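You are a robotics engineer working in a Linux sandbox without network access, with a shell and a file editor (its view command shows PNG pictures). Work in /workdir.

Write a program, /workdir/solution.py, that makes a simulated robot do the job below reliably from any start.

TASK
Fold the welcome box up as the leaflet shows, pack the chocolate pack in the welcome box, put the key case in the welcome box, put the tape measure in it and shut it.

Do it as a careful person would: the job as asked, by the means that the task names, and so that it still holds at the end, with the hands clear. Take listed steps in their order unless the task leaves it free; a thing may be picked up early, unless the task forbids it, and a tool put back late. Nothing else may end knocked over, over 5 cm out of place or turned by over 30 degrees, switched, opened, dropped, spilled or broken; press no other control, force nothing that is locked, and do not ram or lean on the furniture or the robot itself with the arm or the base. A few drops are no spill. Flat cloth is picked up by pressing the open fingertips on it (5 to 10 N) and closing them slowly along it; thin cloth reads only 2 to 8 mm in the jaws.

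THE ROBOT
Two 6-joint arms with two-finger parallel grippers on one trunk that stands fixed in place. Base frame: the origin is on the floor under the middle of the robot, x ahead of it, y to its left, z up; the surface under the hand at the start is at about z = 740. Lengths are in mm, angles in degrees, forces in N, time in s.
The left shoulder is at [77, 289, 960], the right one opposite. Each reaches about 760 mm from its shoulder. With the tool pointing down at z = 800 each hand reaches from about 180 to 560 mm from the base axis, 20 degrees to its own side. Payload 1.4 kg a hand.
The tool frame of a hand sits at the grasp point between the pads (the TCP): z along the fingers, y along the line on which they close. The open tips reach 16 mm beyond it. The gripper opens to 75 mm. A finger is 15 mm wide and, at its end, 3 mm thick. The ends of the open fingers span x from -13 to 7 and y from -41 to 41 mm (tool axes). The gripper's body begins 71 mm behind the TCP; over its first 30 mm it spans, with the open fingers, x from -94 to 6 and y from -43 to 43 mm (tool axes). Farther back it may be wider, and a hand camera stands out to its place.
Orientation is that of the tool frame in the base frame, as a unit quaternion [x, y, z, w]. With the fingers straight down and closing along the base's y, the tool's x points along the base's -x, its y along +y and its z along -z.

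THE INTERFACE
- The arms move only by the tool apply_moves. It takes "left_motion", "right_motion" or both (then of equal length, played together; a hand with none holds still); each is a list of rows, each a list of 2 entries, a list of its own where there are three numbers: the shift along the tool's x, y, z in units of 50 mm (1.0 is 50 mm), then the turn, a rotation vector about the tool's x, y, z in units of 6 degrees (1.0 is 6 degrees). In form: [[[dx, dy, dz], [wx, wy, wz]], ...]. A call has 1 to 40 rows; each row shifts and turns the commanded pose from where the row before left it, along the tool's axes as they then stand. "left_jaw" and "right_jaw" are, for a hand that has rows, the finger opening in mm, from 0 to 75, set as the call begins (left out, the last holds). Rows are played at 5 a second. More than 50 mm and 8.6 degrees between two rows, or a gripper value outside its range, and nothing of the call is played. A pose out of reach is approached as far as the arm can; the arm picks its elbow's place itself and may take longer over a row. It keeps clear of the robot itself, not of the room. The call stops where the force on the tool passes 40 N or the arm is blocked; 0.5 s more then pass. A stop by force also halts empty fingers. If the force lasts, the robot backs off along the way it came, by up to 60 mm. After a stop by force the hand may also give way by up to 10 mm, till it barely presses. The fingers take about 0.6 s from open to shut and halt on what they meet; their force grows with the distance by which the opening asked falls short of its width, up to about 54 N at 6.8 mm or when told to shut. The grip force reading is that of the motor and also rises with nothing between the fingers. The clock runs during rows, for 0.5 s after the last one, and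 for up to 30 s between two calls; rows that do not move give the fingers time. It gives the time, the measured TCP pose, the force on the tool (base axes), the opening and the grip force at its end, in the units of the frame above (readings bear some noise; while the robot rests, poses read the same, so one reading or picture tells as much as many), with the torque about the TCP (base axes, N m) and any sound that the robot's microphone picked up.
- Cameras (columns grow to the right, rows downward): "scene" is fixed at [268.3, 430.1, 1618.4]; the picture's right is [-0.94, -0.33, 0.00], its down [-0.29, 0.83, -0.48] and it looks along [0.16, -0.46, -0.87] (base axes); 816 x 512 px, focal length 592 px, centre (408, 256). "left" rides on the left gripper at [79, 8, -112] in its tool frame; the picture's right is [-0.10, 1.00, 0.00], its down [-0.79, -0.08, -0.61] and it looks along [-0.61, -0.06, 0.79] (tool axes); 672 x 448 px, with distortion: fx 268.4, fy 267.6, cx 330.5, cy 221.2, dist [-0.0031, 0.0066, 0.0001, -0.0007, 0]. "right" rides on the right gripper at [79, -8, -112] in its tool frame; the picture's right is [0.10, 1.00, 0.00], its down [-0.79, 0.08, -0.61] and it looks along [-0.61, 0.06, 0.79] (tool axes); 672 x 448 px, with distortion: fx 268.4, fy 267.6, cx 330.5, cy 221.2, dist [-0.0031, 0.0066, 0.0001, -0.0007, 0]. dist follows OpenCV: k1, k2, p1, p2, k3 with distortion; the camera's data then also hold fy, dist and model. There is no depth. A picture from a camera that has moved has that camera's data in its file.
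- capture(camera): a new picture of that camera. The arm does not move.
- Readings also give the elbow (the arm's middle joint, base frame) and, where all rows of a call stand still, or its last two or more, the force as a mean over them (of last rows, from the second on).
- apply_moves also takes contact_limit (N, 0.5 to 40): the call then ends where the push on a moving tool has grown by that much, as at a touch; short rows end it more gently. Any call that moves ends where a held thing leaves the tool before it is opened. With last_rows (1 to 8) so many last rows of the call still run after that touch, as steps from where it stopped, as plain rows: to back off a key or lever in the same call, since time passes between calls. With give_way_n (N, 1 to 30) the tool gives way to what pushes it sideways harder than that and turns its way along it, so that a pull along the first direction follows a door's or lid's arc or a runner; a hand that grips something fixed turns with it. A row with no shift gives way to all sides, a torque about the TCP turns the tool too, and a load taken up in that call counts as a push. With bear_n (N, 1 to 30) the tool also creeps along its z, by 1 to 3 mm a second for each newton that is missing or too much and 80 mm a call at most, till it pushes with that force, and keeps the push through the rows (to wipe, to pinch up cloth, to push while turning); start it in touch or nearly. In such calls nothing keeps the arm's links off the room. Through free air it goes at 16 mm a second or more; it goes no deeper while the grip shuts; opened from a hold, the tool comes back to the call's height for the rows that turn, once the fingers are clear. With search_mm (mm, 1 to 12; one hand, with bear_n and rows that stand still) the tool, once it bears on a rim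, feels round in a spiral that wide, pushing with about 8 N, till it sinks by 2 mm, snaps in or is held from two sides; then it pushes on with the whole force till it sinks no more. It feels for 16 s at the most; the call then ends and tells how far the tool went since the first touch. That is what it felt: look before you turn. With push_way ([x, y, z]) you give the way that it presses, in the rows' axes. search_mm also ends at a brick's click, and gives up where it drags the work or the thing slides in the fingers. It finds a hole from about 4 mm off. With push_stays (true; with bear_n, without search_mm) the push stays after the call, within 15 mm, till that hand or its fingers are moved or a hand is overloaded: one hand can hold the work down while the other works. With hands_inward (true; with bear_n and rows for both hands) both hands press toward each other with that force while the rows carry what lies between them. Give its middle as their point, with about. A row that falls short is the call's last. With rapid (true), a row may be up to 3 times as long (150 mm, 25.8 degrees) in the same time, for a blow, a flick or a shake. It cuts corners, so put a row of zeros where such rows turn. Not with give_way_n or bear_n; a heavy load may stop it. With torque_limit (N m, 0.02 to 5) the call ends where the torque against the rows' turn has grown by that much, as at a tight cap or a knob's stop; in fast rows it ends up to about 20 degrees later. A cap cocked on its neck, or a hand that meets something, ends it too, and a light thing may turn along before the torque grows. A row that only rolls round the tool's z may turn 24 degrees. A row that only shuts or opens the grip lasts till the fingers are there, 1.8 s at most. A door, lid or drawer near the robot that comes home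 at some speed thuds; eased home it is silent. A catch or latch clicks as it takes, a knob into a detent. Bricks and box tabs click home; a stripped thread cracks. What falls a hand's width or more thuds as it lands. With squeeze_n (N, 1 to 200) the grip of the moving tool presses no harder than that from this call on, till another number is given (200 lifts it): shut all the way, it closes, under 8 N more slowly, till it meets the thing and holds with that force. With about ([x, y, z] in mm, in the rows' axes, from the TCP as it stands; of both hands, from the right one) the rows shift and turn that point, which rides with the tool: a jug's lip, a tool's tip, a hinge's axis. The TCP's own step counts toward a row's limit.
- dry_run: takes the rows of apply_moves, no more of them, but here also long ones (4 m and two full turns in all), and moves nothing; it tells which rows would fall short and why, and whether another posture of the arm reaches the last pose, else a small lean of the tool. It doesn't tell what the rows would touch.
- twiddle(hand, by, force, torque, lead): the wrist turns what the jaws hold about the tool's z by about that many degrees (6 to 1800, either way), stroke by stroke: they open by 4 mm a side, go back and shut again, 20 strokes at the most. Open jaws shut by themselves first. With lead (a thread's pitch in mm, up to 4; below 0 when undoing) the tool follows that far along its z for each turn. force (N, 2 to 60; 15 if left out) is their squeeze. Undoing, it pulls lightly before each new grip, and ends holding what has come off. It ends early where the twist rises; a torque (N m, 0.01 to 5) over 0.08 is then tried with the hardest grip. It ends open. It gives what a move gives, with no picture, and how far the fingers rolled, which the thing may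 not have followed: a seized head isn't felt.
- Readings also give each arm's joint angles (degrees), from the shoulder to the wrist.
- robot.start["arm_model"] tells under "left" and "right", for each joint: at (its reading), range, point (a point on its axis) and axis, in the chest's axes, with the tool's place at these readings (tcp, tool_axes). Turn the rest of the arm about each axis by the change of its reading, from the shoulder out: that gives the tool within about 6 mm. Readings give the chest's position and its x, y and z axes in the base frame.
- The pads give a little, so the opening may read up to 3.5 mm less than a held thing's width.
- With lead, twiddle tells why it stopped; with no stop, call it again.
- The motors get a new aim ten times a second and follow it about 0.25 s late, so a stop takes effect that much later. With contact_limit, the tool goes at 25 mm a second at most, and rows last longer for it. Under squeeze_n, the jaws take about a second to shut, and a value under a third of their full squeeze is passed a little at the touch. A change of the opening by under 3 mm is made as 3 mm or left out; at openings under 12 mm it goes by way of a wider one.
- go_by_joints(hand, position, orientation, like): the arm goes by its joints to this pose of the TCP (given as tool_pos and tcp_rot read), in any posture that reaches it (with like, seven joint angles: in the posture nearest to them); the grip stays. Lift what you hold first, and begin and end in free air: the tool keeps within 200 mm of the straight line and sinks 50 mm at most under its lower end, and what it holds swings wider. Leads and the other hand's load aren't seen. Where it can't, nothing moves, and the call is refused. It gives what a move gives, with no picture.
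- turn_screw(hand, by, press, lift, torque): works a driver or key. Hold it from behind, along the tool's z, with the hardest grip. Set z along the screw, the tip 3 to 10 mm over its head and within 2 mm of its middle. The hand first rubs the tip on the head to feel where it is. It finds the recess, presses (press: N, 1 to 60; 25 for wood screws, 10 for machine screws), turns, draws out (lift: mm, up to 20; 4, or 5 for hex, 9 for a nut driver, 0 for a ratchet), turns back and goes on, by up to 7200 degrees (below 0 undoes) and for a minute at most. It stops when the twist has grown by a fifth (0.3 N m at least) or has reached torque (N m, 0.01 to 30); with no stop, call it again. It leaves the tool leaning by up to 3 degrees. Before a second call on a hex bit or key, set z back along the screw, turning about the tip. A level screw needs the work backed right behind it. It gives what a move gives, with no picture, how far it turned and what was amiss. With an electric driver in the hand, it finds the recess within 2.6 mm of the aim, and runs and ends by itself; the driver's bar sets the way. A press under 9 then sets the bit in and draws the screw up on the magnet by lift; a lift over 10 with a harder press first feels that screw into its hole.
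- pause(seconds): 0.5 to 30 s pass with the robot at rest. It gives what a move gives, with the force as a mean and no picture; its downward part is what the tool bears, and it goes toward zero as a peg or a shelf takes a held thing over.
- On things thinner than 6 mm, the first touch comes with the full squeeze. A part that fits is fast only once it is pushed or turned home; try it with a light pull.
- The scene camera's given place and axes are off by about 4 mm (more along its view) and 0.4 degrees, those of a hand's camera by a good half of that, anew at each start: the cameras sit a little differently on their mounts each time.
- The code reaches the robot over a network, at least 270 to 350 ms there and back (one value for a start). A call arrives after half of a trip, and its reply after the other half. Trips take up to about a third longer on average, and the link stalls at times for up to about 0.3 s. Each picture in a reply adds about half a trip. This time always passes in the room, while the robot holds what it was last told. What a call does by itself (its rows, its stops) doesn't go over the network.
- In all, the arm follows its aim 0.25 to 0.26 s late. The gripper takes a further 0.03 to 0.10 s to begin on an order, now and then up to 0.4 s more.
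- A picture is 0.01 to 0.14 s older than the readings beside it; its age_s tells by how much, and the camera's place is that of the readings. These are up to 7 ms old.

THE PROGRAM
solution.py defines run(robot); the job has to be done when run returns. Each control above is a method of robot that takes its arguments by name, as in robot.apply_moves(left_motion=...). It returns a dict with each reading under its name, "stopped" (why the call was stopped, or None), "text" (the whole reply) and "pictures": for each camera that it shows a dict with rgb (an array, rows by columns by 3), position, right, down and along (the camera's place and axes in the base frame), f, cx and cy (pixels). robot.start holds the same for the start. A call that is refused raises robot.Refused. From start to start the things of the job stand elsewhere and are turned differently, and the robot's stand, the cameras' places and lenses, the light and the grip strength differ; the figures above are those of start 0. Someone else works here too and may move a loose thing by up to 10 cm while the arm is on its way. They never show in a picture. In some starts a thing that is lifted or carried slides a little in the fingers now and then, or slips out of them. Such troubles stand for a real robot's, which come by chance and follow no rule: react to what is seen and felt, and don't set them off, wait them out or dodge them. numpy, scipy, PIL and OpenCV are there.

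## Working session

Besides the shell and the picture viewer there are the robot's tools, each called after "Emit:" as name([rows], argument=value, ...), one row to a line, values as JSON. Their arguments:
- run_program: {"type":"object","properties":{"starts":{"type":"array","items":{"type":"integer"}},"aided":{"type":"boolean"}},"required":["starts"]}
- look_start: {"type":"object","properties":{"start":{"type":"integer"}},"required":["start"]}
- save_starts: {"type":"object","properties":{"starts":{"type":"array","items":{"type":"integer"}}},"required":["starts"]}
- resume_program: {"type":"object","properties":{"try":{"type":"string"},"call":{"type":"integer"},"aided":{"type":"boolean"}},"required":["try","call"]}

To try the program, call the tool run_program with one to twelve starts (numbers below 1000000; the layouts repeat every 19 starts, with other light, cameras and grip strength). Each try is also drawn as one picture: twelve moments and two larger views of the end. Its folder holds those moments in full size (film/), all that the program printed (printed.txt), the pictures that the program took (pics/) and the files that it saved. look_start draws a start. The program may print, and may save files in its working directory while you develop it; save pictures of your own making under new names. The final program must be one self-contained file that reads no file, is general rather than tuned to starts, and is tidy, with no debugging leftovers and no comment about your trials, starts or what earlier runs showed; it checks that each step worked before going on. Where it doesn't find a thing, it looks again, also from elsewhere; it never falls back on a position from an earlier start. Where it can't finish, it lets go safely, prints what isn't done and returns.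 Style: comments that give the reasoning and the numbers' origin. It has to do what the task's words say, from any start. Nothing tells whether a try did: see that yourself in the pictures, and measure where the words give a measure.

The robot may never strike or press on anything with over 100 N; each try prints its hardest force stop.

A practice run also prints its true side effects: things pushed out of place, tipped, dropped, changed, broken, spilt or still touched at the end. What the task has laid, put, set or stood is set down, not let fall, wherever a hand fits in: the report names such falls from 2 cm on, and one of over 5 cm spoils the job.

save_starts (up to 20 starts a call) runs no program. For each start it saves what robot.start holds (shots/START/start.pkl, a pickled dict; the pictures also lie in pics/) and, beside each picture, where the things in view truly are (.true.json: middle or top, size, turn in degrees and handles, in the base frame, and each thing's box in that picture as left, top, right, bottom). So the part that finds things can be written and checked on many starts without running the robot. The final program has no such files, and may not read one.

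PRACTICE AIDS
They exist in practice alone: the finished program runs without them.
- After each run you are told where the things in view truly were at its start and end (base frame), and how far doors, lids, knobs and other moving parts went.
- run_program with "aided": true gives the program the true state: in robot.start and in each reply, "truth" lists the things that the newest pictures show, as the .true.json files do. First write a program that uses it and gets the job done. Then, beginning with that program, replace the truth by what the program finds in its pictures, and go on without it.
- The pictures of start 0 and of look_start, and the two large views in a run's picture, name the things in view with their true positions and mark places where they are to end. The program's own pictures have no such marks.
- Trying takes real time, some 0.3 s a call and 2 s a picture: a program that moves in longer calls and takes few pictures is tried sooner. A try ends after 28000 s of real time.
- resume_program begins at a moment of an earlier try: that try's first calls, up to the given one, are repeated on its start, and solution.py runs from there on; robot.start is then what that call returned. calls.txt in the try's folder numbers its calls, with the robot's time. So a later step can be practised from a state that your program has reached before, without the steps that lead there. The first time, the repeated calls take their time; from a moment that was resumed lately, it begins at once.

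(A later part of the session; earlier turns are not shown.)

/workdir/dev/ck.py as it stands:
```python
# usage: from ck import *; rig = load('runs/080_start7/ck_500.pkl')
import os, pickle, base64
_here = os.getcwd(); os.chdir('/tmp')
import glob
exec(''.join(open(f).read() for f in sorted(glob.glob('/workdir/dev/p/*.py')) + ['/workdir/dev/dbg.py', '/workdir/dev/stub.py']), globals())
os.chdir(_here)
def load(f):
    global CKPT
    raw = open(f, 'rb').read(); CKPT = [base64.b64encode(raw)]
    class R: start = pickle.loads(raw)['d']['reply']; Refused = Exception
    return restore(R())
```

```bash
cd /workdir; ls dev dev/p; wc -l dev/p/*; cat dev/p/85_items*
```

```text
dev:
arc.py
build.sh
cast.py
cast2.py
ck.py
clear.py
dbg.py
drop.py
dry.py
dumps.py
e1.py
e10.py
e11.py
e12.py
e13.py
e14.py
e15.py
e16.py
e17.py
e18.py
e19.py
e2.py
e20.py
e21.py
e22.py
e23.py
e24.py
e25.py
e26.py
e27.py
e28.py
e29.py
e3.py
e30.py
e31.py
e32.py
e4.py
e40.py
e41.py
e42.py
e43.py
e5.py
e6.py
e7.py
e8.py
e9.py
ed.py
err.sh
final.py
final_099.py
final_100.py
final_107.py
final_116.py
head.txt
it.py
kin.py
last.sh
lg.sh
lib0.py
lid.sh
lidh.py
ll.sh
lp.sh
mont.py
p
p_066
p_082
p_095
p_098
p_099
p_107
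p_old
probe.py
reach.py
rect.py
sol_keep.py
st.py
steps.sh
stub.py
t1.py
t10.py
t11.py
t12.py
t13.py
t14.py
t15.py
t16.py
t17.py
t18.py
t2.py
t3.py
t4.py
t5.py
t6.py
t7.py
t8.py
t9.py
tuckopt.py
tuckopt2.py
tuckopt3.py
tuckopt4.py
tuckopt5.py
tucksim.py
vis0.py
vt.py
x1.py

dev/p:
10_geom.py
20_arm.py
30_blank.py
40_vision.py
45_fingers.py
47_fit.py
48_things.py
50_rig.py
55_frames.py
60_survey.py
70_slide.py
75_across.py
80_walls.py
85_items.py
90_lid.py
99_run.py
    94 dev/p/10_geom.py
   122 dev/p/20_arm.py
    76 dev/p/30_blank.py
   142 dev/p/40_vision.py
    29 dev/p/45_fingers.py
   244 dev/p/47_fit.py
    78 dev/p/48_things.py
   307 dev/p/50_rig.py
   113 dev/p/55_frames.py
    67 dev/p/60_survey.py
    81 dev/p/70_slide.py
   118 dev/p/75_across.py
   276 dev/p/80_walls.py
   365 dev/p/85_items.py
   273 dev/p/90_lid.py
   191 dev/p/99_run.py
  2576 total


# ---------------------------------------------------------------- the things to be packed

def item_outline(name, place):
    return item_corners(name, place)[:, :2]


def note_items(rig, view, least):
    """Note where a view shows things on the table whose outline fits at least so well. Gives their names."""
    seen = set()
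    for name in ITEMS:
        if name not in (*rig.packed, *rig.askew):
            place, fit = locate_item(view.picture, view.camera, name)
            if fit >= least:
                rig.items[name] = place
                seen.add(name)
            noted(rig, view, name, place, fit, least)  # dev
    return seen


# Tips, yaw and pitch from which a hand looks over the far, the near and the outer part of its half of the table.
OVERVIEWS = [((370, 300, 260), 0, 14), ((280, 300, 260), 0, 0), ((340, 450, 260), 20, 14), ((420, 220, 280), -10, 28)]


def find_items(rig, *names):
    """Look for things: from where the cameras are, then from one overview after another."""
    missing = set(names)
    hands = sorted(HANDS, key=lambda hand: -SIDE[hand] * sum(rig.items[name][1] for name in names if name in rig.items))
    for figures in (None, *OVERVIEWS):
        if figures:
            rig.travel({hand: rig.eased(hand, pose(TABLE * UP) @ sided(hand, *figures)) for hand in HANDS},
                       jaws=dict.fromkeys(HANDS, 75), wait=1)
        for camera in (*hands, "scene") if figures else (hands[0], "scene"):
            # The leaflet's print can pass for a thing with a fit of up to 0.5; a thing in full view fits by 0.7 or more.
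            missing -= note_items(rig, rig.view(camera), 0.62)
            if not missing:
                return
    raise GiveUp("finding the " + " and the ".join(sorted(missing)))


def stack_height(rig):
    return CARD + THICKNESS * len(rig.packed)


def glimpse(rig, views, name):
    """Where a thing shows in or against the box: its middle and its turn from the box's length, in the box's frame; or None."""
    B, level = rig.belief.box(), stack_height(rig) + THICKNESS / 2
    near = carry(B, [[u, v, z] for u in (-65, 65) for v in (-160, 160) for z in (0, 90)])
    # The middle is where the views' lines of sight meet. What only one view shows lies low, behind a wall.
    across, sums, turns = 1e-3 * np.diag(UP), 1e-3 * THICKNESS * UP, {}
    for view in views:
        picture, camera = view.picture, inv(B) @ view.camera
        colour = (item_evidence(picture, view.camera, name) > 0) & silhouette(picture, view.camera, near, picture.blue.shape)
        colour = cv2.morphologyEx(colour.astype(np.uint8), cv2.MORPH_OPEN, np.ones((3, 3)))
        patches = cv2.findContours(colour, cv2.RETR_EXTERNAL, cv2.CHAIN_APPROX_NONE)[0]
        if not patches:
            continue
        eye, rays = camera[:3, 3], picture.rays(max(patches, key=cv2.contourArea)[:, 0]) @ camera[:3, :3].T
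        middle, size, angle = cv2.minAreaRect((eye[:2] + rays[:, :2] * (level - eye[2]) / rays[:, 2:]).astype(np.float32))
        log('   patch', vec(middle), vec(size), round(angle))  # dev
        if np.prod(size) > 0.2 * np.prod(ITEMS[name][:2]):
            line = unit([*middle, level] - eye)
            aside = np.eye(3) - np.outer(line, line)
            across, sums, turns[np.prod(size)] = across + aside, sums + aside @ eye, (angle + 45) % 90 - 45
    return (np.linalg.solve(across, sums), turns[max(turns)]) if turns else None


def check_packed(rig, name, room):
    """Look whether the thing lies flat in the box, clear of where the lid's flaps will go; if not, where it is."""
    rig.askew.clear()
    sight = glimpse(rig, inspect(rig, ABOVE)[:2], name)
    log('inside', name, sight, inside_truth(rig, name))  # dev
    if sight is None or abs(sight[0][0]) > HALF_DEPTH or abs(sight[0][1]) > 160:
        return find_items(rig, name)
    u, v, z = sight[0]
    if abs(v) > HALF_WIDTH:     # it leans on the wall or lies close to it
        rig.items[name] = np.r_[carry(rig.belief.box(), sight[0])[:2], place_of(rig.belief.box())[2] + 90 + sight[1]]
        return
    rig.items.pop(name, None)
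    # The wings go down 87 mm from the middle. A thing that is still not well placed after two more tries is left as it is.
    well_placed = abs(v) + ITEMS[name][0] / 2 < 78 and u > -15 and z < stack_height(rig) + THICKNESS + 4
    if well_placed or room.put_right[name] > 1:
        rig.packed.append(name)
    else:
        rig.askew[name] = sight


def grip_at(point, yaw, pitch):
    return resting(point, attitude(yaw, pitch))


def off_shelf(T):
    """How far camera, gripper and wrist stay from the shelf that bears the arms, which reaches x = 160 and z = 919."""
    points = carry(T, [[79, 0, -112], [-94, 0, -86], [0, 0, -150], [0, 0, -230]])
    return (np.hypot(np.maximum(points[:, 0] - 160, 0), np.maximum(points[:, 2] - 919, 0)) - [30, 25, 55, 55]).min()


def choose_grip(rig, name, place, failed):
    """The hand, yaw and pitch that take the thing across its width with the least lean; None if it is out of reach.

    A pitch below 0 keeps the gripper's body off the shelf. It is the last choice, as the thing then has to be taken twice."""
    length, width = ITEMS[name][:2]
    hand = "left" if place[1] > rig.belief.box()[1, 3] else "right"
    poses = panel_poses(rig.angles)
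    points, _, owners = edge_points(PANELS, 15, True)
    card = carry(rig.belief.box(), [carry(poses[owner], point) for point, owner in zip(points, owners)])
    best = (-np.inf, None)
    for pitch in range(-40, 41, 10):
        for yaw in (place[2] + np.arange(0, 360, 90 if length == width else 180) + 180) % 360 - 180:
            low, high = (grip_at([*place[:2], TABLE + z], yaw, pitch) for z in (3, 60))
            room = min(rig.posture(hand, low)[1], rig.posture(hand, high)[1], off_shelf(low) / 2, 16)
            # The corners of the gripper's body and the camera have to stay off the box.
            body = carry(low, [[x, y, -70] for x in (-94, -45, 6) for y in (-60, 60)] + [[90, 0, -115]])
            clear = min(np.linalg.norm(body[:, None] - card, axis=2).min(), 35)
            again = sum((abs(yaw - y) < 30) * (1 + (pitch == p)) for _, y, p in failed)
            worth = room - abs(pitch - 10) / 10 + clear / 4 - 5 * again - 20 * (pitch < 0)
            if room > 3 and worth > best[0]:
                best = (worth, (hand, yaw, pitch))
    return best[1]


def rake(rig, name, spot):
    """Pull a thing that lies too far out toward the shoulder, and a little toward `spot`, with the half open fingers.

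    They are set down behind it or, where the arm ends short of that, on it. Leaning by 48 degrees the hand reaches 680 mm;
    any flatter and its camera would touch the table."""
    place = rig.items[name]
    hand = "left" if place[1] > rig.belief.box()[1, 3] else "right"
    out = place[:2] - rig.arms[hand].points[0][:2]
    distance, yaw = np.linalg.norm(out), np.degrees(np.arctan2(out[1], out[0]))
    frame = box_at([*place[:2], yaw])
    corners = carry(inv(frame), item_corners(name, place))
    rim = np.linspace(corners, np.roll(corners, 1, axis=0), 20).reshape(-1, 3)
    behind, side = min(((rim[abs(rim[:, 1] - side) < 20, 0].max(), side) for side in (0, -14, 14)),
                       key=lambda b: b[0] + abs(b[1]) / 2)
    first, last = min(behind + 28, 678 - distance), min(445 - distance, -40) + 30
    drift = np.clip(carry(inv(frame), [*spot, 0])[1], 0.3 * (last - first), 0.3 * (first - last))

    def at(x, y, z):
        return grip_at(carry(frame, [x, y, z]), yaw, np.clip((distance + x - 470) / 4, 25, 48))

    rig.travel({hand: [rig.eased(hand, at(-20, side, 130)), rig.eased(hand, at(first, side, 40), 3)]}, jaws={hand: 26})
    rig.move({hand: at(first, side, 2)}, 60, push={hand: -2 * UP})
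    state(rig, 'rake', [hand])  # dev
    rig.move({hand: [at(x, y, 2) for x, y in np.linspace([first, side], [last, drift], 5)[1:]]}, 70)
    state(rig, 'raked', [hand])  # dev
    rig.move({hand: [at(last + 10, drift, 8), at(last + 14, drift, 60)]}, push={hand: np.zeros((2, 3))})
    rig.travel({hand: rig.eased(hand, at(last - 30, drift, 150))})


def pick(rig, name, room):
    """Take a thing and lift it by 3 cm. Gives the hand and its pitch."""
    for _ in range(7):
        before = rig.items[name]
        grip = choose_grip(rig, name, before, room.failed[name])
        if grip is None:
            if np.hypot(before[0] - 60, abs(before[1]) - 300) < 400:
                break
            rake(rig, name, room.spot(name))
            find_items(rig, name)
            continue
        hand, yaw, pitch = grip
        hover = grip_at([*before[:2], TABLE + 60], yaw, pitch)
        far = np.linalg.norm(gap(rig.goal[hand], hover)[:3]) > 40 or np.linalg.norm(gap(rig.goal[hand], hover)[3:]) > 30
        rig.travel({hand: [rig.eased(hand, pose(60 * UP) @ hover)] * int(far) + [hover]}, jaws={hand: 75}, wait=1)
        # The thing may have been moved meanwhile, so it only counts as found when it is seen from right above.
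        if name not in note_items(rig, rig.view(hand), 0.72):
            rig.travel({hand: rig.eased(hand, pose([max(300 - before[0], 0), 0, 120]) @ hover)})
            find_items(rig, name)
            continue
        place, step = rig.items[name], 90 if ITEMS[name][0] == ITEMS[name][1] else 180
        yaw += (place[2] - yaw + step / 2) % step - step / 2
        if np.linalg.norm(place[:2] - before[:2]) > 20 or abs(yaw - grip[1]) > 15:
            continue
        room.failed[name].append(grip)
        rig.move({hand: grip_at([*place[:2], TABLE + 26], yaw, pitch)})
        rig.settle(hand, within=1.2)
        rig.move({hand: grip_at([*place[:2], TABLE + 3], yaw, pitch)}, 60)
        take_up(rig, hand, name, 27)
        room.failed[name].clear()
        if pitch >= 0:
            return hand, pitch
        lay_at(rig, hand, name, room.spot(name), yaw, pitch)
        find_items(rig, name)
    raise Snag(f"the {name} could not be reached")


def take_up(rig, hand, name, rise):
    width, squeeze = ITEMS[name][1:3]
    rig.move({hand: rig.goal[hand]}, jaws={hand: 0}, wait=12, squeeze_n=squeeze)
    state(rig, 'grip %.1f %.1f' % (rig.width(hand), rig.reply[hand + '_grip_force']), [hand])  # dev
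    if abs(rig.width(hand) - width + 1) > 5:
        raise Snag(f"the fingers missed the {name}")
    rig.move({hand: pose(rise * UP) @ rig.goal[hand]}, 80, holding=True)
    check_held(rig, hand, name)


def check_held(rig, hand, name):
    if rig.width(hand) < ITEMS[name][1] - 7:
        raise Snag(f"the {name} slipped out of the fingers")


def set_down(rig, hand, name, T, rise):
    """Lower the held thing from just above T until it lies, let it go and rise."""
    rig.settle(hand, within=1.2)
    check_held(rig, hand, name)
    rig.move({hand: pose(-2 * UP) @ T}, 30)
    state(rig, 'down', [hand])  # dev
    rig.move({}, jaws={hand: ITEMS[name][1] + 9}, wait=3)
    rig.move({hand: [pose(20 * UP) @ T, rig.eased(hand, pose(rise * UP) @ T)]}, squeeze_n=200)


class Workspace:
    """Where the box is folded, and a map of the table that tells how far each place is from all that is yet to be swept."""

    CELL, CORNER = 4.0, np.array([0.0, -800.0])

    def __init__(self, rig):
        self.rig, self.failed = rig, {name: [] for name in ITEMS}      # the grips that did not get a thing up
        self.put_right = dict.fromkeys(ITEMS, 0)                        # how often each has been taken again in the box
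        x, _, yaw = place_of(rig.belief.box())
        # The arms fold best about 400 mm ahead. The table is only known to reach as near as the blank does.
        edge = carry(rig.belief.box(), edge_points(PANELS)[0])[:, 0].min()
        self.turned = np.array([max(400.0, x - 45), 0, 90 if yaw > 0 else -90])
        self.home = np.array([max(400.0, edge + 70), 0, 0])
        self.nearest = max(300.0, x - 70)

    def swept(self):
        """Outlines of what the card and the fingers that lift its flaps will still cover of the table."""
        def drawn(place, lines):
            return [carry(box_at(place), [[*p[:2], 0] for p in line])[:, :2] for line in lines]

        rig, here = self.rig, place_of(self.rig.belief.box())
        outlines = [drawn(place, [[(-70, -115), (70, -115), (70, 115), (-70, 115)]])[0] for place in (here, self.home)]
        if rig.angles["front"] < 40:
            outlines += drawn(self.turned, [[(300, -45), (365, -45), (365, 45), (300, 45)]])
            for place in swing_places(here, self.turned):
                outlines += drawn(place, [line for *_, line in PANELS.values()])
            here = self.turned
        for hand in HANDS:
            if rig.angles[hand + " outer"] < 35:
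                outlines += drawn(self.home, [[(u, v * SIDE[hand]) for u, v in ((-45, 0), (45, 0), (45, 305), (-45, 305))]])
                for place in np.linspace(here, self.home, 10):
                    outlines += drawn(place, [PANELS[f"{hand} {panel}"][3] for panel in ("outer", "top", "inner")])
        return outlines

    def distances(self, outlines):
        free = np.ones((250, 400), np.uint8)
        for outline in outlines:
            cells = np.round((outline - self.CORNER) / self.CELL).astype(np.int32)
            cv2.fillConvexPoly(free, cv2.convexHull(cells[:, ::-1].copy()), 0)
        return self.CELL * cv2.distanceTransform(free, cv2.DIST_L2, 5)

    def in_the_way(self, margin):
        room = self.distances(self.swept())
        return [name for name, place in self.rig.items.items()
                if (room[self.distances([item_outline(name, place)]) == 0] < margin).any()]

    def spot(self, name):
        """The nearest place that is clear for this thing and within easy reach."""
        place = self.rig.items[name]
        others = [item_outline(other, p) for other, p in self.rig.items.items() if other != name]
        x, y = self.CELL * np.mgrid[:250, :400] + self.CORNER[:, None, None]
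        room = np.minimum(self.distances(self.swept()), self.distances(others) - 12) - np.hypot(*ITEMS[name][:2]) / 2
        reach = np.hypot(x - 60, y - 300 * np.sign(place[1] - self.rig.belief.box()[1, 3]))
        lack = np.maximum(22 - room, 0) + np.maximum(reach - 450, 0) + np.maximum(self.nearest - x, 0)
        best = np.unravel_index((np.hypot(x - place[0], y - place[1]) + 20 * lack).argmin(), x.shape)
        return np.array([x[best], y[best]])


TURNING = 270.0     # how far to the side of the box's middle a hand can turn all the way round
CARRYING = 96.0     # height at which a thing clears the side walls, even if it has tilted a little in the fingers


def bring(rig, hand, name, stops, T, rise):
    """Carry a thing by way of `stops` and set it down at T. After a snag it is put back rather than let fall."""
    taken = pose(-27 * UP) @ rig.goal[hand]
    # Away from the shelf and the box first: in turning, the camera would meet the one and the gripper's body the other's wing.
    x, y = rig.tip(hand)[:2] - [0, rig.belief.box()[1, 3]]
    away = np.array([max(300 - x, 0), SIDE[hand] * max(TURNING - abs(y), 0) * (rig.angles["back"] > 45), 0])
    if abs(away).max() > 5:
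        stops = [rig.eased(hand, pose(away) @ rig.goal[hand], 2)] + stops
    try:
        carry_level(rig, hand, stops)
        set_down(rig, hand, name, T, rise)
    except Snag:
        if abs(rig.width(hand) - ITEMS[name][1] + 1) < 5:
            up = max(TABLE + CARRYING - rig.tip(hand)[2], 0)
            carry_level(rig, hand, [pose(up * UP) @ rig.goal[hand], pose(CARRYING * UP) @ taken, pose(10 * UP) @ taken])
            set_down(rig, hand, name, taken, 130)
        raise


def lay_at(rig, hand, name, spot, yaw, pitch):
    """Lay the held thing elsewhere on the table, carrying it low."""
    T = grip_at([*spot, TABLE + 3], yaw, pitch)
    bring(rig, hand, name, [pose(27 * UP) @ T, pose(10 * UP) @ T], T, 130)
    rig.move({}, jaws={hand: 75}, wait=1)


def set_aside(rig, name, room):
    """Move a thing out of the blank's way."""
    hand, pitch = pick(rig, name, room)
    spot = room.spot(name)
    lay_at(rig, hand, name, spot, np.degrees(np.arctan2(spot[1] - 300 * SIDE[hand], spot[0] - 60)) - 30 * SIDE[hand], pitch)


def carry_level(rig, hand, stops):
    """Carry a thing by way of these poses; the hand only turns about the upright, and never through its blind side."""
    path, last = [], rig.goal[hand]
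    for T in stops:
        was, now = [(np.degrees(np.arctan2(-P[0, 1], P[1, 1])) + 40 * SIDE[hand] + 180) % 360 for P in (last, T)]
        for t in (0.25, 0.5, 0.75, 1):
            path.append(rig.eased(hand, tip_at((1 - t) * carry(last, TIP) + t * carry(T, TIP),
                                               turn(t * (now - was) * UP) @ last[:3, :3]), 2))
        last = T
    rig.move({hand: path}, 130, holding=True)


def over_box(rig, hand, point, pitch, turned=0.0):
    return grip_at(carry(rig.belief.box(), point), place_of(rig.belief.box())[2] - 90 * SIDE[hand] + turned, pitch)


def pack(rig, name, room):
    """Lay a thing along the middle of the box, on top of those that are in it."""
    if name in rig.askew:
        room.put_right[name] += 1
        return put_right(rig, name)
    hand, pitch = pick(rig, name, room)

    def over(v, z):
        return over_box(rig, hand, [4, v * SIDE[hand], z], pitch)

    # The thing is brought low to the box's side and lifted only there, so that it would not fall far.
    height = stack_height(rig) + 3
    stops = [over(TURNING, 32), over(200, 32), over(190, CARRYING), over(0, CARRYING), over(0, height + 14)]
    bring(rig, hand, name, stops, over(0, height), 105 - height)


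def put_right(rig, name):
    """Take a thing that has fallen into the box by its middle, lift it clear of the others and lay it where it belongs.

    One that leans hangs down by up to 45 mm, and turns flat between the pads as it is set down."""
    (u, v, z), turned = rig.askew[name]
    # The fingertips stay 7 mm above what lies beneath, or they would take that along.
    hand, height = "left" if v > 0 else "right", stack_height(rig) + 7
    flat = abs(z - height) < 9 and abs(v) + ITEMS[name][0] / 2 < 90
    low = height if flat else max(z - 8, CARD + 3)

    def above(z):
        return over_box(rig, hand, [u, np.clip(v, -75, 75), z], 10, turned)

    def middle(z):
        return over_box(rig, hand, [4, 0, z], 10)

    # Opened any wider, the fingers' roots would not fit between the front and back walls.
    rig.travel({hand: above(130)}, jaws={hand: ITEMS[name][1] + 15})
    rig.move({hand: above(low + 24)})
    rig.settle(hand, within=1.2)
    rig.move({hand: above(low)}, 60)
    clear = max(height + (15 if flat else 45), low + 15)
    take_up(rig, hand, name, clear - low)
    rig.move({hand: middle(clear)}, 60, holding=True)
    set_down(rig, hand, name, middle(height), 105 - height)
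```

```bash
cd /workdir; cat dev/t18.py; cat dev/p/55_frames*; cat dev/p/99_run*
```

```text
# dry check of pick / pack / back_off from places all over the table
import sys; sys.path.insert(0,'/workdir/dev')
from ck import *
import ck
from multiprocessing import Pool
G=ck.__dict__
G['log']=G['state']=G['probe']=lambda *a,**k:None
class Stop(Exception): pass
def play(s,aims,jaws,*a,**k):
    s.command.update({h:a[-1] for h,a in aims.items()}); s.all+= [T for h in aims for T in aims[h]]
Rig._play=play; Rig.wait=lambda *a:None; Rig.settle=lambda *a,**k:None
Rig.width=lambda s,h:ITEMS[s.name][1]-1; Rig.where=lambda s,h:s.goal[h]; Rig.view=lambda *a:None
G['note_items']=lambda rig,*a:{rig.name}; G['find_items']=lambda *a:None
_lay=lay_at
def lay(rig,hand,name,spot,yaw,pitch):
    _lay(rig,hand,name,spot,yaw,pitch); rig.items[name]=np.array([*spot,yaw]); rig.trace+='n'
G['lay_at']=lay
def rake(*a): raise Snag('rake')
G['rake']=rake
_take=take_up
def take(rig,hand,name,rise):
    saved={k:dict(getattr(rig,k)) for k in ('goal','wanted','lead','command','push')}
    try: back_off(rig)
    except Snag as e: rig.trace+='B'
    rig.__dict__.update(saved); _take(rig,hand,name,rise)
G['take_up']=take
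def f(a):
    rig=load(sorted(glob.glob('runs/116_start2027/ck_*'))[-1]); rig.name='key case'; rig.all=[]; rig.trace=''
    rig.items={'key case':np.array(a,float)}
    try: pack(rig,'key case',rig.room)
    except Snag as e: rig.trace+='!'+str(e)[:28]
    return rig.trace, min([off_shelf(T) for T in rig.all],default=99)
if __name__=='__main__':
    rs=np.random.RandomState(int(sys.argv[1])); J=[(round(rs.uniform(*eval(sys.argv[2]))),round(rs.uniform(150,600)*rs.choice([-1,1])),round(rs.uniform(0,180))) for _ in range(int(sys.argv[3]))]
    with Pool(2) as p: R=p.map(f,J)
    for j,r in zip(J,R):
        if 'B' in r[0] or '!' in r[0] or r[1]<0: print(j,r[0],round(r[1]))
    print(len(J),'cases; twice:',sum('n' in r[0] for r in R))


# ---------------------------------------------------------------- poses tied to the box

def place_of(B):
    return np.array([B[0, 3], B[1, 3], np.degrees(np.arctan2(B[1, 0], B[0, 0]))])


def box_at(place):
    return pose([place[0], place[1], TABLE], turn([0, 0, place[2]]))


def sided(hand, point, yaw=0.0, pitch=0.0, elevation=90.0):
    """The tips at `point`. The figures are those for the left hand; for the right one they are mirrored."""
    side = SIDE[hand]
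    return tip_at([point[0], side * point[1], point[2]], attitude(side * yaw, pitch, side * (elevation - 90)))


def inbox(rig, hand, *figures):
    return rig.belief.box() @ sided(hand, *figures)


def box_vector(rig, hand, vector):
    return rig.belief.box()[:3, :3] @ (np.asarray(vector, float) * [1, SIDE[hand], 1])


def lid_frame(lid, back=90.0):
    """In the box's frame: the origin on the lid's crease, z along the lid and x out of its outer face."""
    return pose([HALF_DEPTH, 0, CARD / 2], turn([0, 90 - back, 0])) @ pose([0, 0, WALL], turn([0, -lid, 0]))


def on_front(rig, hand, front, height=50.0):
    """The jaws astride the front wall. The hand leans to its own side, which keeps its wrist off the tuck flap."""
    return rig.belief.box() @ pose([-HALF_DEPTH, 0, CARD / 2], turn([0, front - 90, 0])) @ sided(hand, (0, 52, height), -90, 50)


def on_wing(rig, hand, wing, lid, back=90.0, radius=20.0, along=45.0):
    """The jaws astride a wing, `radius` from its crease. The wrist cannot turn back far enough to lie along a flat one."""
    point = (-radius * sind(wing), 92.5 + radius * cosd(wing), along)
    return rig.belief.box() @ lid_frame(lid, back) @ sided(hand, point, max(wing, 24) - 90, 58)


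# Where the hands look at the box from: the tips in mm from the box's middle, then yaw and pitch. From BESIDE, which is
# clear of the box in any state, a camera sees the box between its fingers; the hands wait there between the steps.
BESIDE, ABOVE, ASIDE = ((-70, 235, 240), -60, 36), ((-40, 140, 280), -70, 14), ((-30, 280, 270), -80, 36)
LOW = ((-20, 215, 120), -85, 45)


def lookout(rig, hand, figures=BESIDE):
    return rig.eased(hand, pose(rig.belief.box()[:3, 3]) @ sided(hand, *figures), 4)


def expected_box(rig, views):
    """A fit that starts from what the steps so far should have made of the box."""
    fixed, covered = [], []
    for hand in filter(rig.locked, HANDS):
        covered += [f"{hand} {panel}" for panel in ("front ear", "back ear", "inner")]
        fixed += covered + [f"{hand} outer", f"{hand} top", "front", "back"]
    angles = {**rig.angles, **dict.fromkeys(fixed, 89.6)}
    if sum(map(rig.locked, HANDS)) == 1:
        angles.update(front=88, back=88)
    part = Belief.PART["box"]
    fit = BoxFit(views, rig.belief.mean[part], angles, np.sqrt(np.diag(rig.belief.cov)[part]) + 2, fixed, covered)
    return fit, {**rig.seen, **{name: angles[name] for name in fixed}}


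def inspect(rig, first=BESIDE):
    """Learn the box's place and the angles of its creases, from more and more sides while there is doubt. Gives the views."""
    views = []
    for figures in (first, ABOVE, ASIDE):
        rig.travel({hand: lookout(rig, hand, figures) for hand in HANDS}, jaws=dict.fromkeys(HANDS, 75), squeeze_n=200, wait=1)
        rig.regain()
        views += [rig.view(name) for name in HANDS + ("scene",) * (figures is ASIDE)]
        fit, earlier = expected_box(rig, views)
        if fit.follow():
            break
        if figures is not first:
            fit.search(earlier)
            if fit.share > 0.7:
                break
    inspected(rig, fit, views)  # dev
    if fit.share < 0.6:
        raise GiveUp("finding the box again")
    rig.belief.box_seen(fit.state[:3], fit.cov[:3, :3])
    rig.angles.update(fit.angles(fit.state))
    rig.seen = dict(rig.angles)
    for view in views[:2]:
        note_items(rig, view, 0.75)
    if figures is not BESIDE:
        rig.travel({hand: lookout(rig, hand) for hand in HANDS})
    return views


def back_off(rig):
    """After a snag: let go, and draw each hand back along its fingers and up.

    The upper hand goes first. One that holds the box down goes last, or the other might take the light box along."""
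    holder, rig.holder, rig.bearing = rig.holder, None, dict.fromkeys(HANDS, TIP)
    rig.move({}, push={hand: -14 * UP * (hand == holder) for hand in HANDS})
    rig.move({}, jaws={h: min(75, rig.width(h) + 14) for h in HANDS if h != holder}, wait=3, squeeze_n=200)
    for hand in sorted(HANDS, key=lambda h: (h == holder, -carry(rig.goal[h], [0, 0, -150])[2])):
        if hand == holder:
            rig.move({}, push={hand: np.zeros(3)})
        T = rig.goal[hand]
        if np.linalg.norm(gap(T, lookout(rig, hand))[:3]) > 40:
            rise = max(TABLE + 250 - T[2, 3], 0)
            drawn = [T @ pose([0, 0, -d]) for d in (25, 50, 75)]
            above = [pose(t * max(rise + 75 * T[2, 2], 0) * UP) @ drawn[-1] for t in (0.3, 0.6, 1)]
            # Nearer than 280 mm, the hand would be drawn into the robot's own shelf and shoulder.
            least = np.linspace(min(T[0, 3], 280), 280, 7)[1:]
            path = [pose([max(x - P[0, 3], 0), 0, 0]) @ P for x, P in zip(least, drawn + above)]
            rig.move({hand: [rig.eased(hand, P, 4) for P in path]}, 100)
            rig.travel({hand: lookout(rig, hand)})


# ---------------------------------------------------------------- the job

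WALL_UP, EAR_IN, WING_IN = 76, 76, 90     # least angles at which the next fold still clears these panels


def attempt(rig, what, done, step, first=None, look=inspect, tries=4):
    """Repeat a step until a look shows it done, and tell whether it is. `first` has to be seen to before each try."""
    for _ in range(tries):
        if done():
            break
        try:
            if first:
                first()
            log('>>', what)  # dev
            mark(rig, what)  # dev
            step()
            look(rig)
        except Snag as snag:
            print(f"{what}: {snag}; looking again")
            log('SNAG', snag)  # dev
            recover(rig, look)
    return done()


def achieve(rig, what, *how, **options):
    """Attempt a step without which the job cannot go on."""
    if not attempt(rig, what, *how, **options):
        raise GiveUp(what)


def recover(rig, look):
    rig.belief.box_moved(15, 8)
    for _ in range(3):
        try:
            back_off(rig)
            return look(rig)
        except Snag as snag:
            print(f"backing off: {snag}")
            log('SNAG AGAIN', snag)  # dev
    raise GiveUp("getting the hands clear")


def stands_at(rig, goal, shift, angle):
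    miss = abs(place_of(rig.belief.box()) - goal)
    return miss[:2].max() < shift and miss[2] < angle


def clear_way(rig, room, margin=4):
    """Move aside whatever lies nearer than `margin` to where the card and the fingers are going."""
    for _ in range(len(ITEMS) + 2):
        name = next(iter(room.in_the_way(margin)), None)
        if name is None:
            return
        achieve(rig, f"moving the {name} aside", lambda: name not in room.in_the_way(margin), lambda: set_aside(rig, name, room),
                look=lambda rig: find_items(rig, name))
        if rig.angles["back"] > 20:
            inspect(rig)


def straighten(rig, room, shift=15, angle=5):
    """Bring the box to where both arms reach all its parts."""
    if rig.cramped:
        shift, angle, rig.cramped = 7, 2.5, False
    attempt(rig, "setting the box straight", lambda: stands_at(rig, room.home, shift, angle), lambda: shift_box(rig, room.home),
            lambda: clear_way(rig, room), tries=6)
    if not stands_at(rig, room.home, 35, 12):
        raise GiveUp("setting the box straight")


def raise_walls(rig, room):
    """Steps 1 and 2 of the leaflet. The hands work on these walls from the sides, so the blank is turned for them."""
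    if rig.angles['left back ear'] > 50: return  # dev
    if rig.angles['back'] < 20:  # dev
        achieve(rig, "turning the blank", lambda: stands_at(rig, room.turned, 25, 8), lambda: swing_blank(rig, room.turned),
                lambda: clear_way(rig, room, 16))
    for wall, fold in (("back", fold_back), ("front", fold_front)):
        achieve(rig, f"folding the {wall} wall up", lambda: rig.angles[wall] >= WALL_UP, lambda: fold(rig),
                lambda: clear_way(rig, room))


def turn_in_ears(rig, room, hand, least=EAR_IN):
    """Step 3 of the leaflet."""
    achieve(rig, f"folding the {hand} ears in",
            lambda: min(rig.angles[f"{hand} {wall} ear"] for wall in ("front", "back")) >= least,
            lambda: fold_ears(rig, hand), lambda: straighten(rig, room, 18, 6))


def close_side(rig, room, hand):
    """Steps 4 and 5 of the leaflet."""
    def prepare():
        flat = rig.angles[hand + " outer"] < 20
        if flat:
            turn_in_ears(rig, room, hand, EAR_IN - 8)
        if not any(map(rig.locked, HANDS)):
            # The wing that is pinched stays a little bent, so it had better be the far one, unless this flap is in the way.
            # A roll that failed has dragged the back wall out to about 83 degrees, where it is hard to tell from upright.
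            least, tries = (81, 3) if flat else (87, 1)
            attempt(rig, "setting the walls upright", lambda: min(rig.angles["front"], rig.angles["back"]) >= least,
                    lambda: square_walls(rig, OTHER[hand] if flat else hand), lambda: straighten(rig, room, 22, 8), tries=tries)
        straighten(rig, room, 18, 7)
        clear_way(rig, room)

    achieve(rig, f"rolling the {hand} side wall", lambda: rig.locked(hand), lambda: fold_side(rig, hand), prepare)


def fold_box(rig, room):
    raise_walls(rig, room)
    for hand in HANDS:
        if not rig.locked('left'):  # dev
            turn_in_ears(rig, room, hand)
    for hand in HANDS:
        close_side(rig, room, hand)
        # With one side locked the back wall stands firm, and the lid can be bent out of the hands' way.
        if not rig.packed:  # dev
            achieve(rig, "bending the lid back", lambda: rig.angles["lid"] < -10, lambda: open_lid(rig),
                    lambda: straighten(rig, room, 22, 8))


def make_room(rig, room, name):
    """Slide the box away from a thing that has fallen against it. Straightening the box then moves that thing aside."""
    if name in rig.items:
        u, v, _ = carry(inv(rig.belief.box()), item_corners(name, rig.items[name])).T
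        if abs(v).min() < 125 and u.min() < 70 and u.max() > -70:
            shift_box(rig, place_of(rig.belief.box()) - [0, np.sign(v.mean()) * 85, 0])
            inspect(rig)
            find_items(rig, name)
    straighten(rig, room, 25, 10)


def pack_box(rig, room):
    for name in ITEMS:
        achieve(rig, f"packing the {name}", lambda: name in rig.packed, lambda: pack(rig, name, room),
                lambda: make_room(rig, room, name), lambda rig: check_packed(rig, name, room), tries=6)


def close_box(rig, room):
    """Steps 6 and 7 of the leaflet."""
    angles = rig.angles

    def wings():
        return min(angles[hand + " wing"] for hand in HANDS)

    def ready():
        straighten(rig, room)

    def fold_flaps():
        if angles["lid"] > 65:      # only the tuck flap, when it is inside, keeps the lid so far down
            return
        achieve(rig, "lifting the lid again", lambda: angles["lid"] < 14, lambda: lift_lid(rig))
        achieve(rig, "folding the wings in", lambda: wings() >= 35, lambda: swing_wings(rig), ready)
        attempt(rig, "squaring the wings", lambda: wings() >= WING_IN, lambda: clamp_wings(rig), ready, tries=3)
        achieve(rig, "squaring the wings", lambda: wings() >= WING_IN - 3, lambda: clamp_wings(rig), ready, tries=2)
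        achieve(rig, "folding the tuck flap", lambda: angles["tuck"] >= TUCK_REST - 8, lambda: crease_tuck(rig), ready)
        ready()

    # The pictures read a shut lid up to 4 degrees too low.
    achieve(rig, "shutting the lid", lambda: angles["lid"] >= 85.5, lambda: shut_lid(rig), fold_flaps,
            lambda rig: inspect(rig, LOW))


def job(rig):
    if not hasattr(rig, 'room'):  # dev
        survey(rig)
        rig.room = Workspace(rig)
        gauge(rig)  # dev
        find_items(rig, *ITEMS)
    room = rig.room
    fold_box(rig, room)
    pack_box(rig, room)
    close_box(rig, room)


def left_undone(rig):
    undone = [] if all(map(rig.locked, HANDS)) else ["the box is not folded up"]
    undone += [f"the {name} is not packed" for name in ITEMS if name not in rig.packed]
    return undone + ["the lid is not shut"]


def run(robot):
    rig = Rig(robot)
    try:
        job(rig)
        print("The box is folded, packed and shut.")
    except (GiveUp, Snag, robot.Refused, np.linalg.LinAlgError) as trouble:
        print(f"Gave up ({trouble}): {'; '.join(left_undone(rig))}.")
        try:
            back_off(rig)
        except (Snag, robot.Refused) as trouble:
            print(f"The hands could not be drawn back ({trouble}).")
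```

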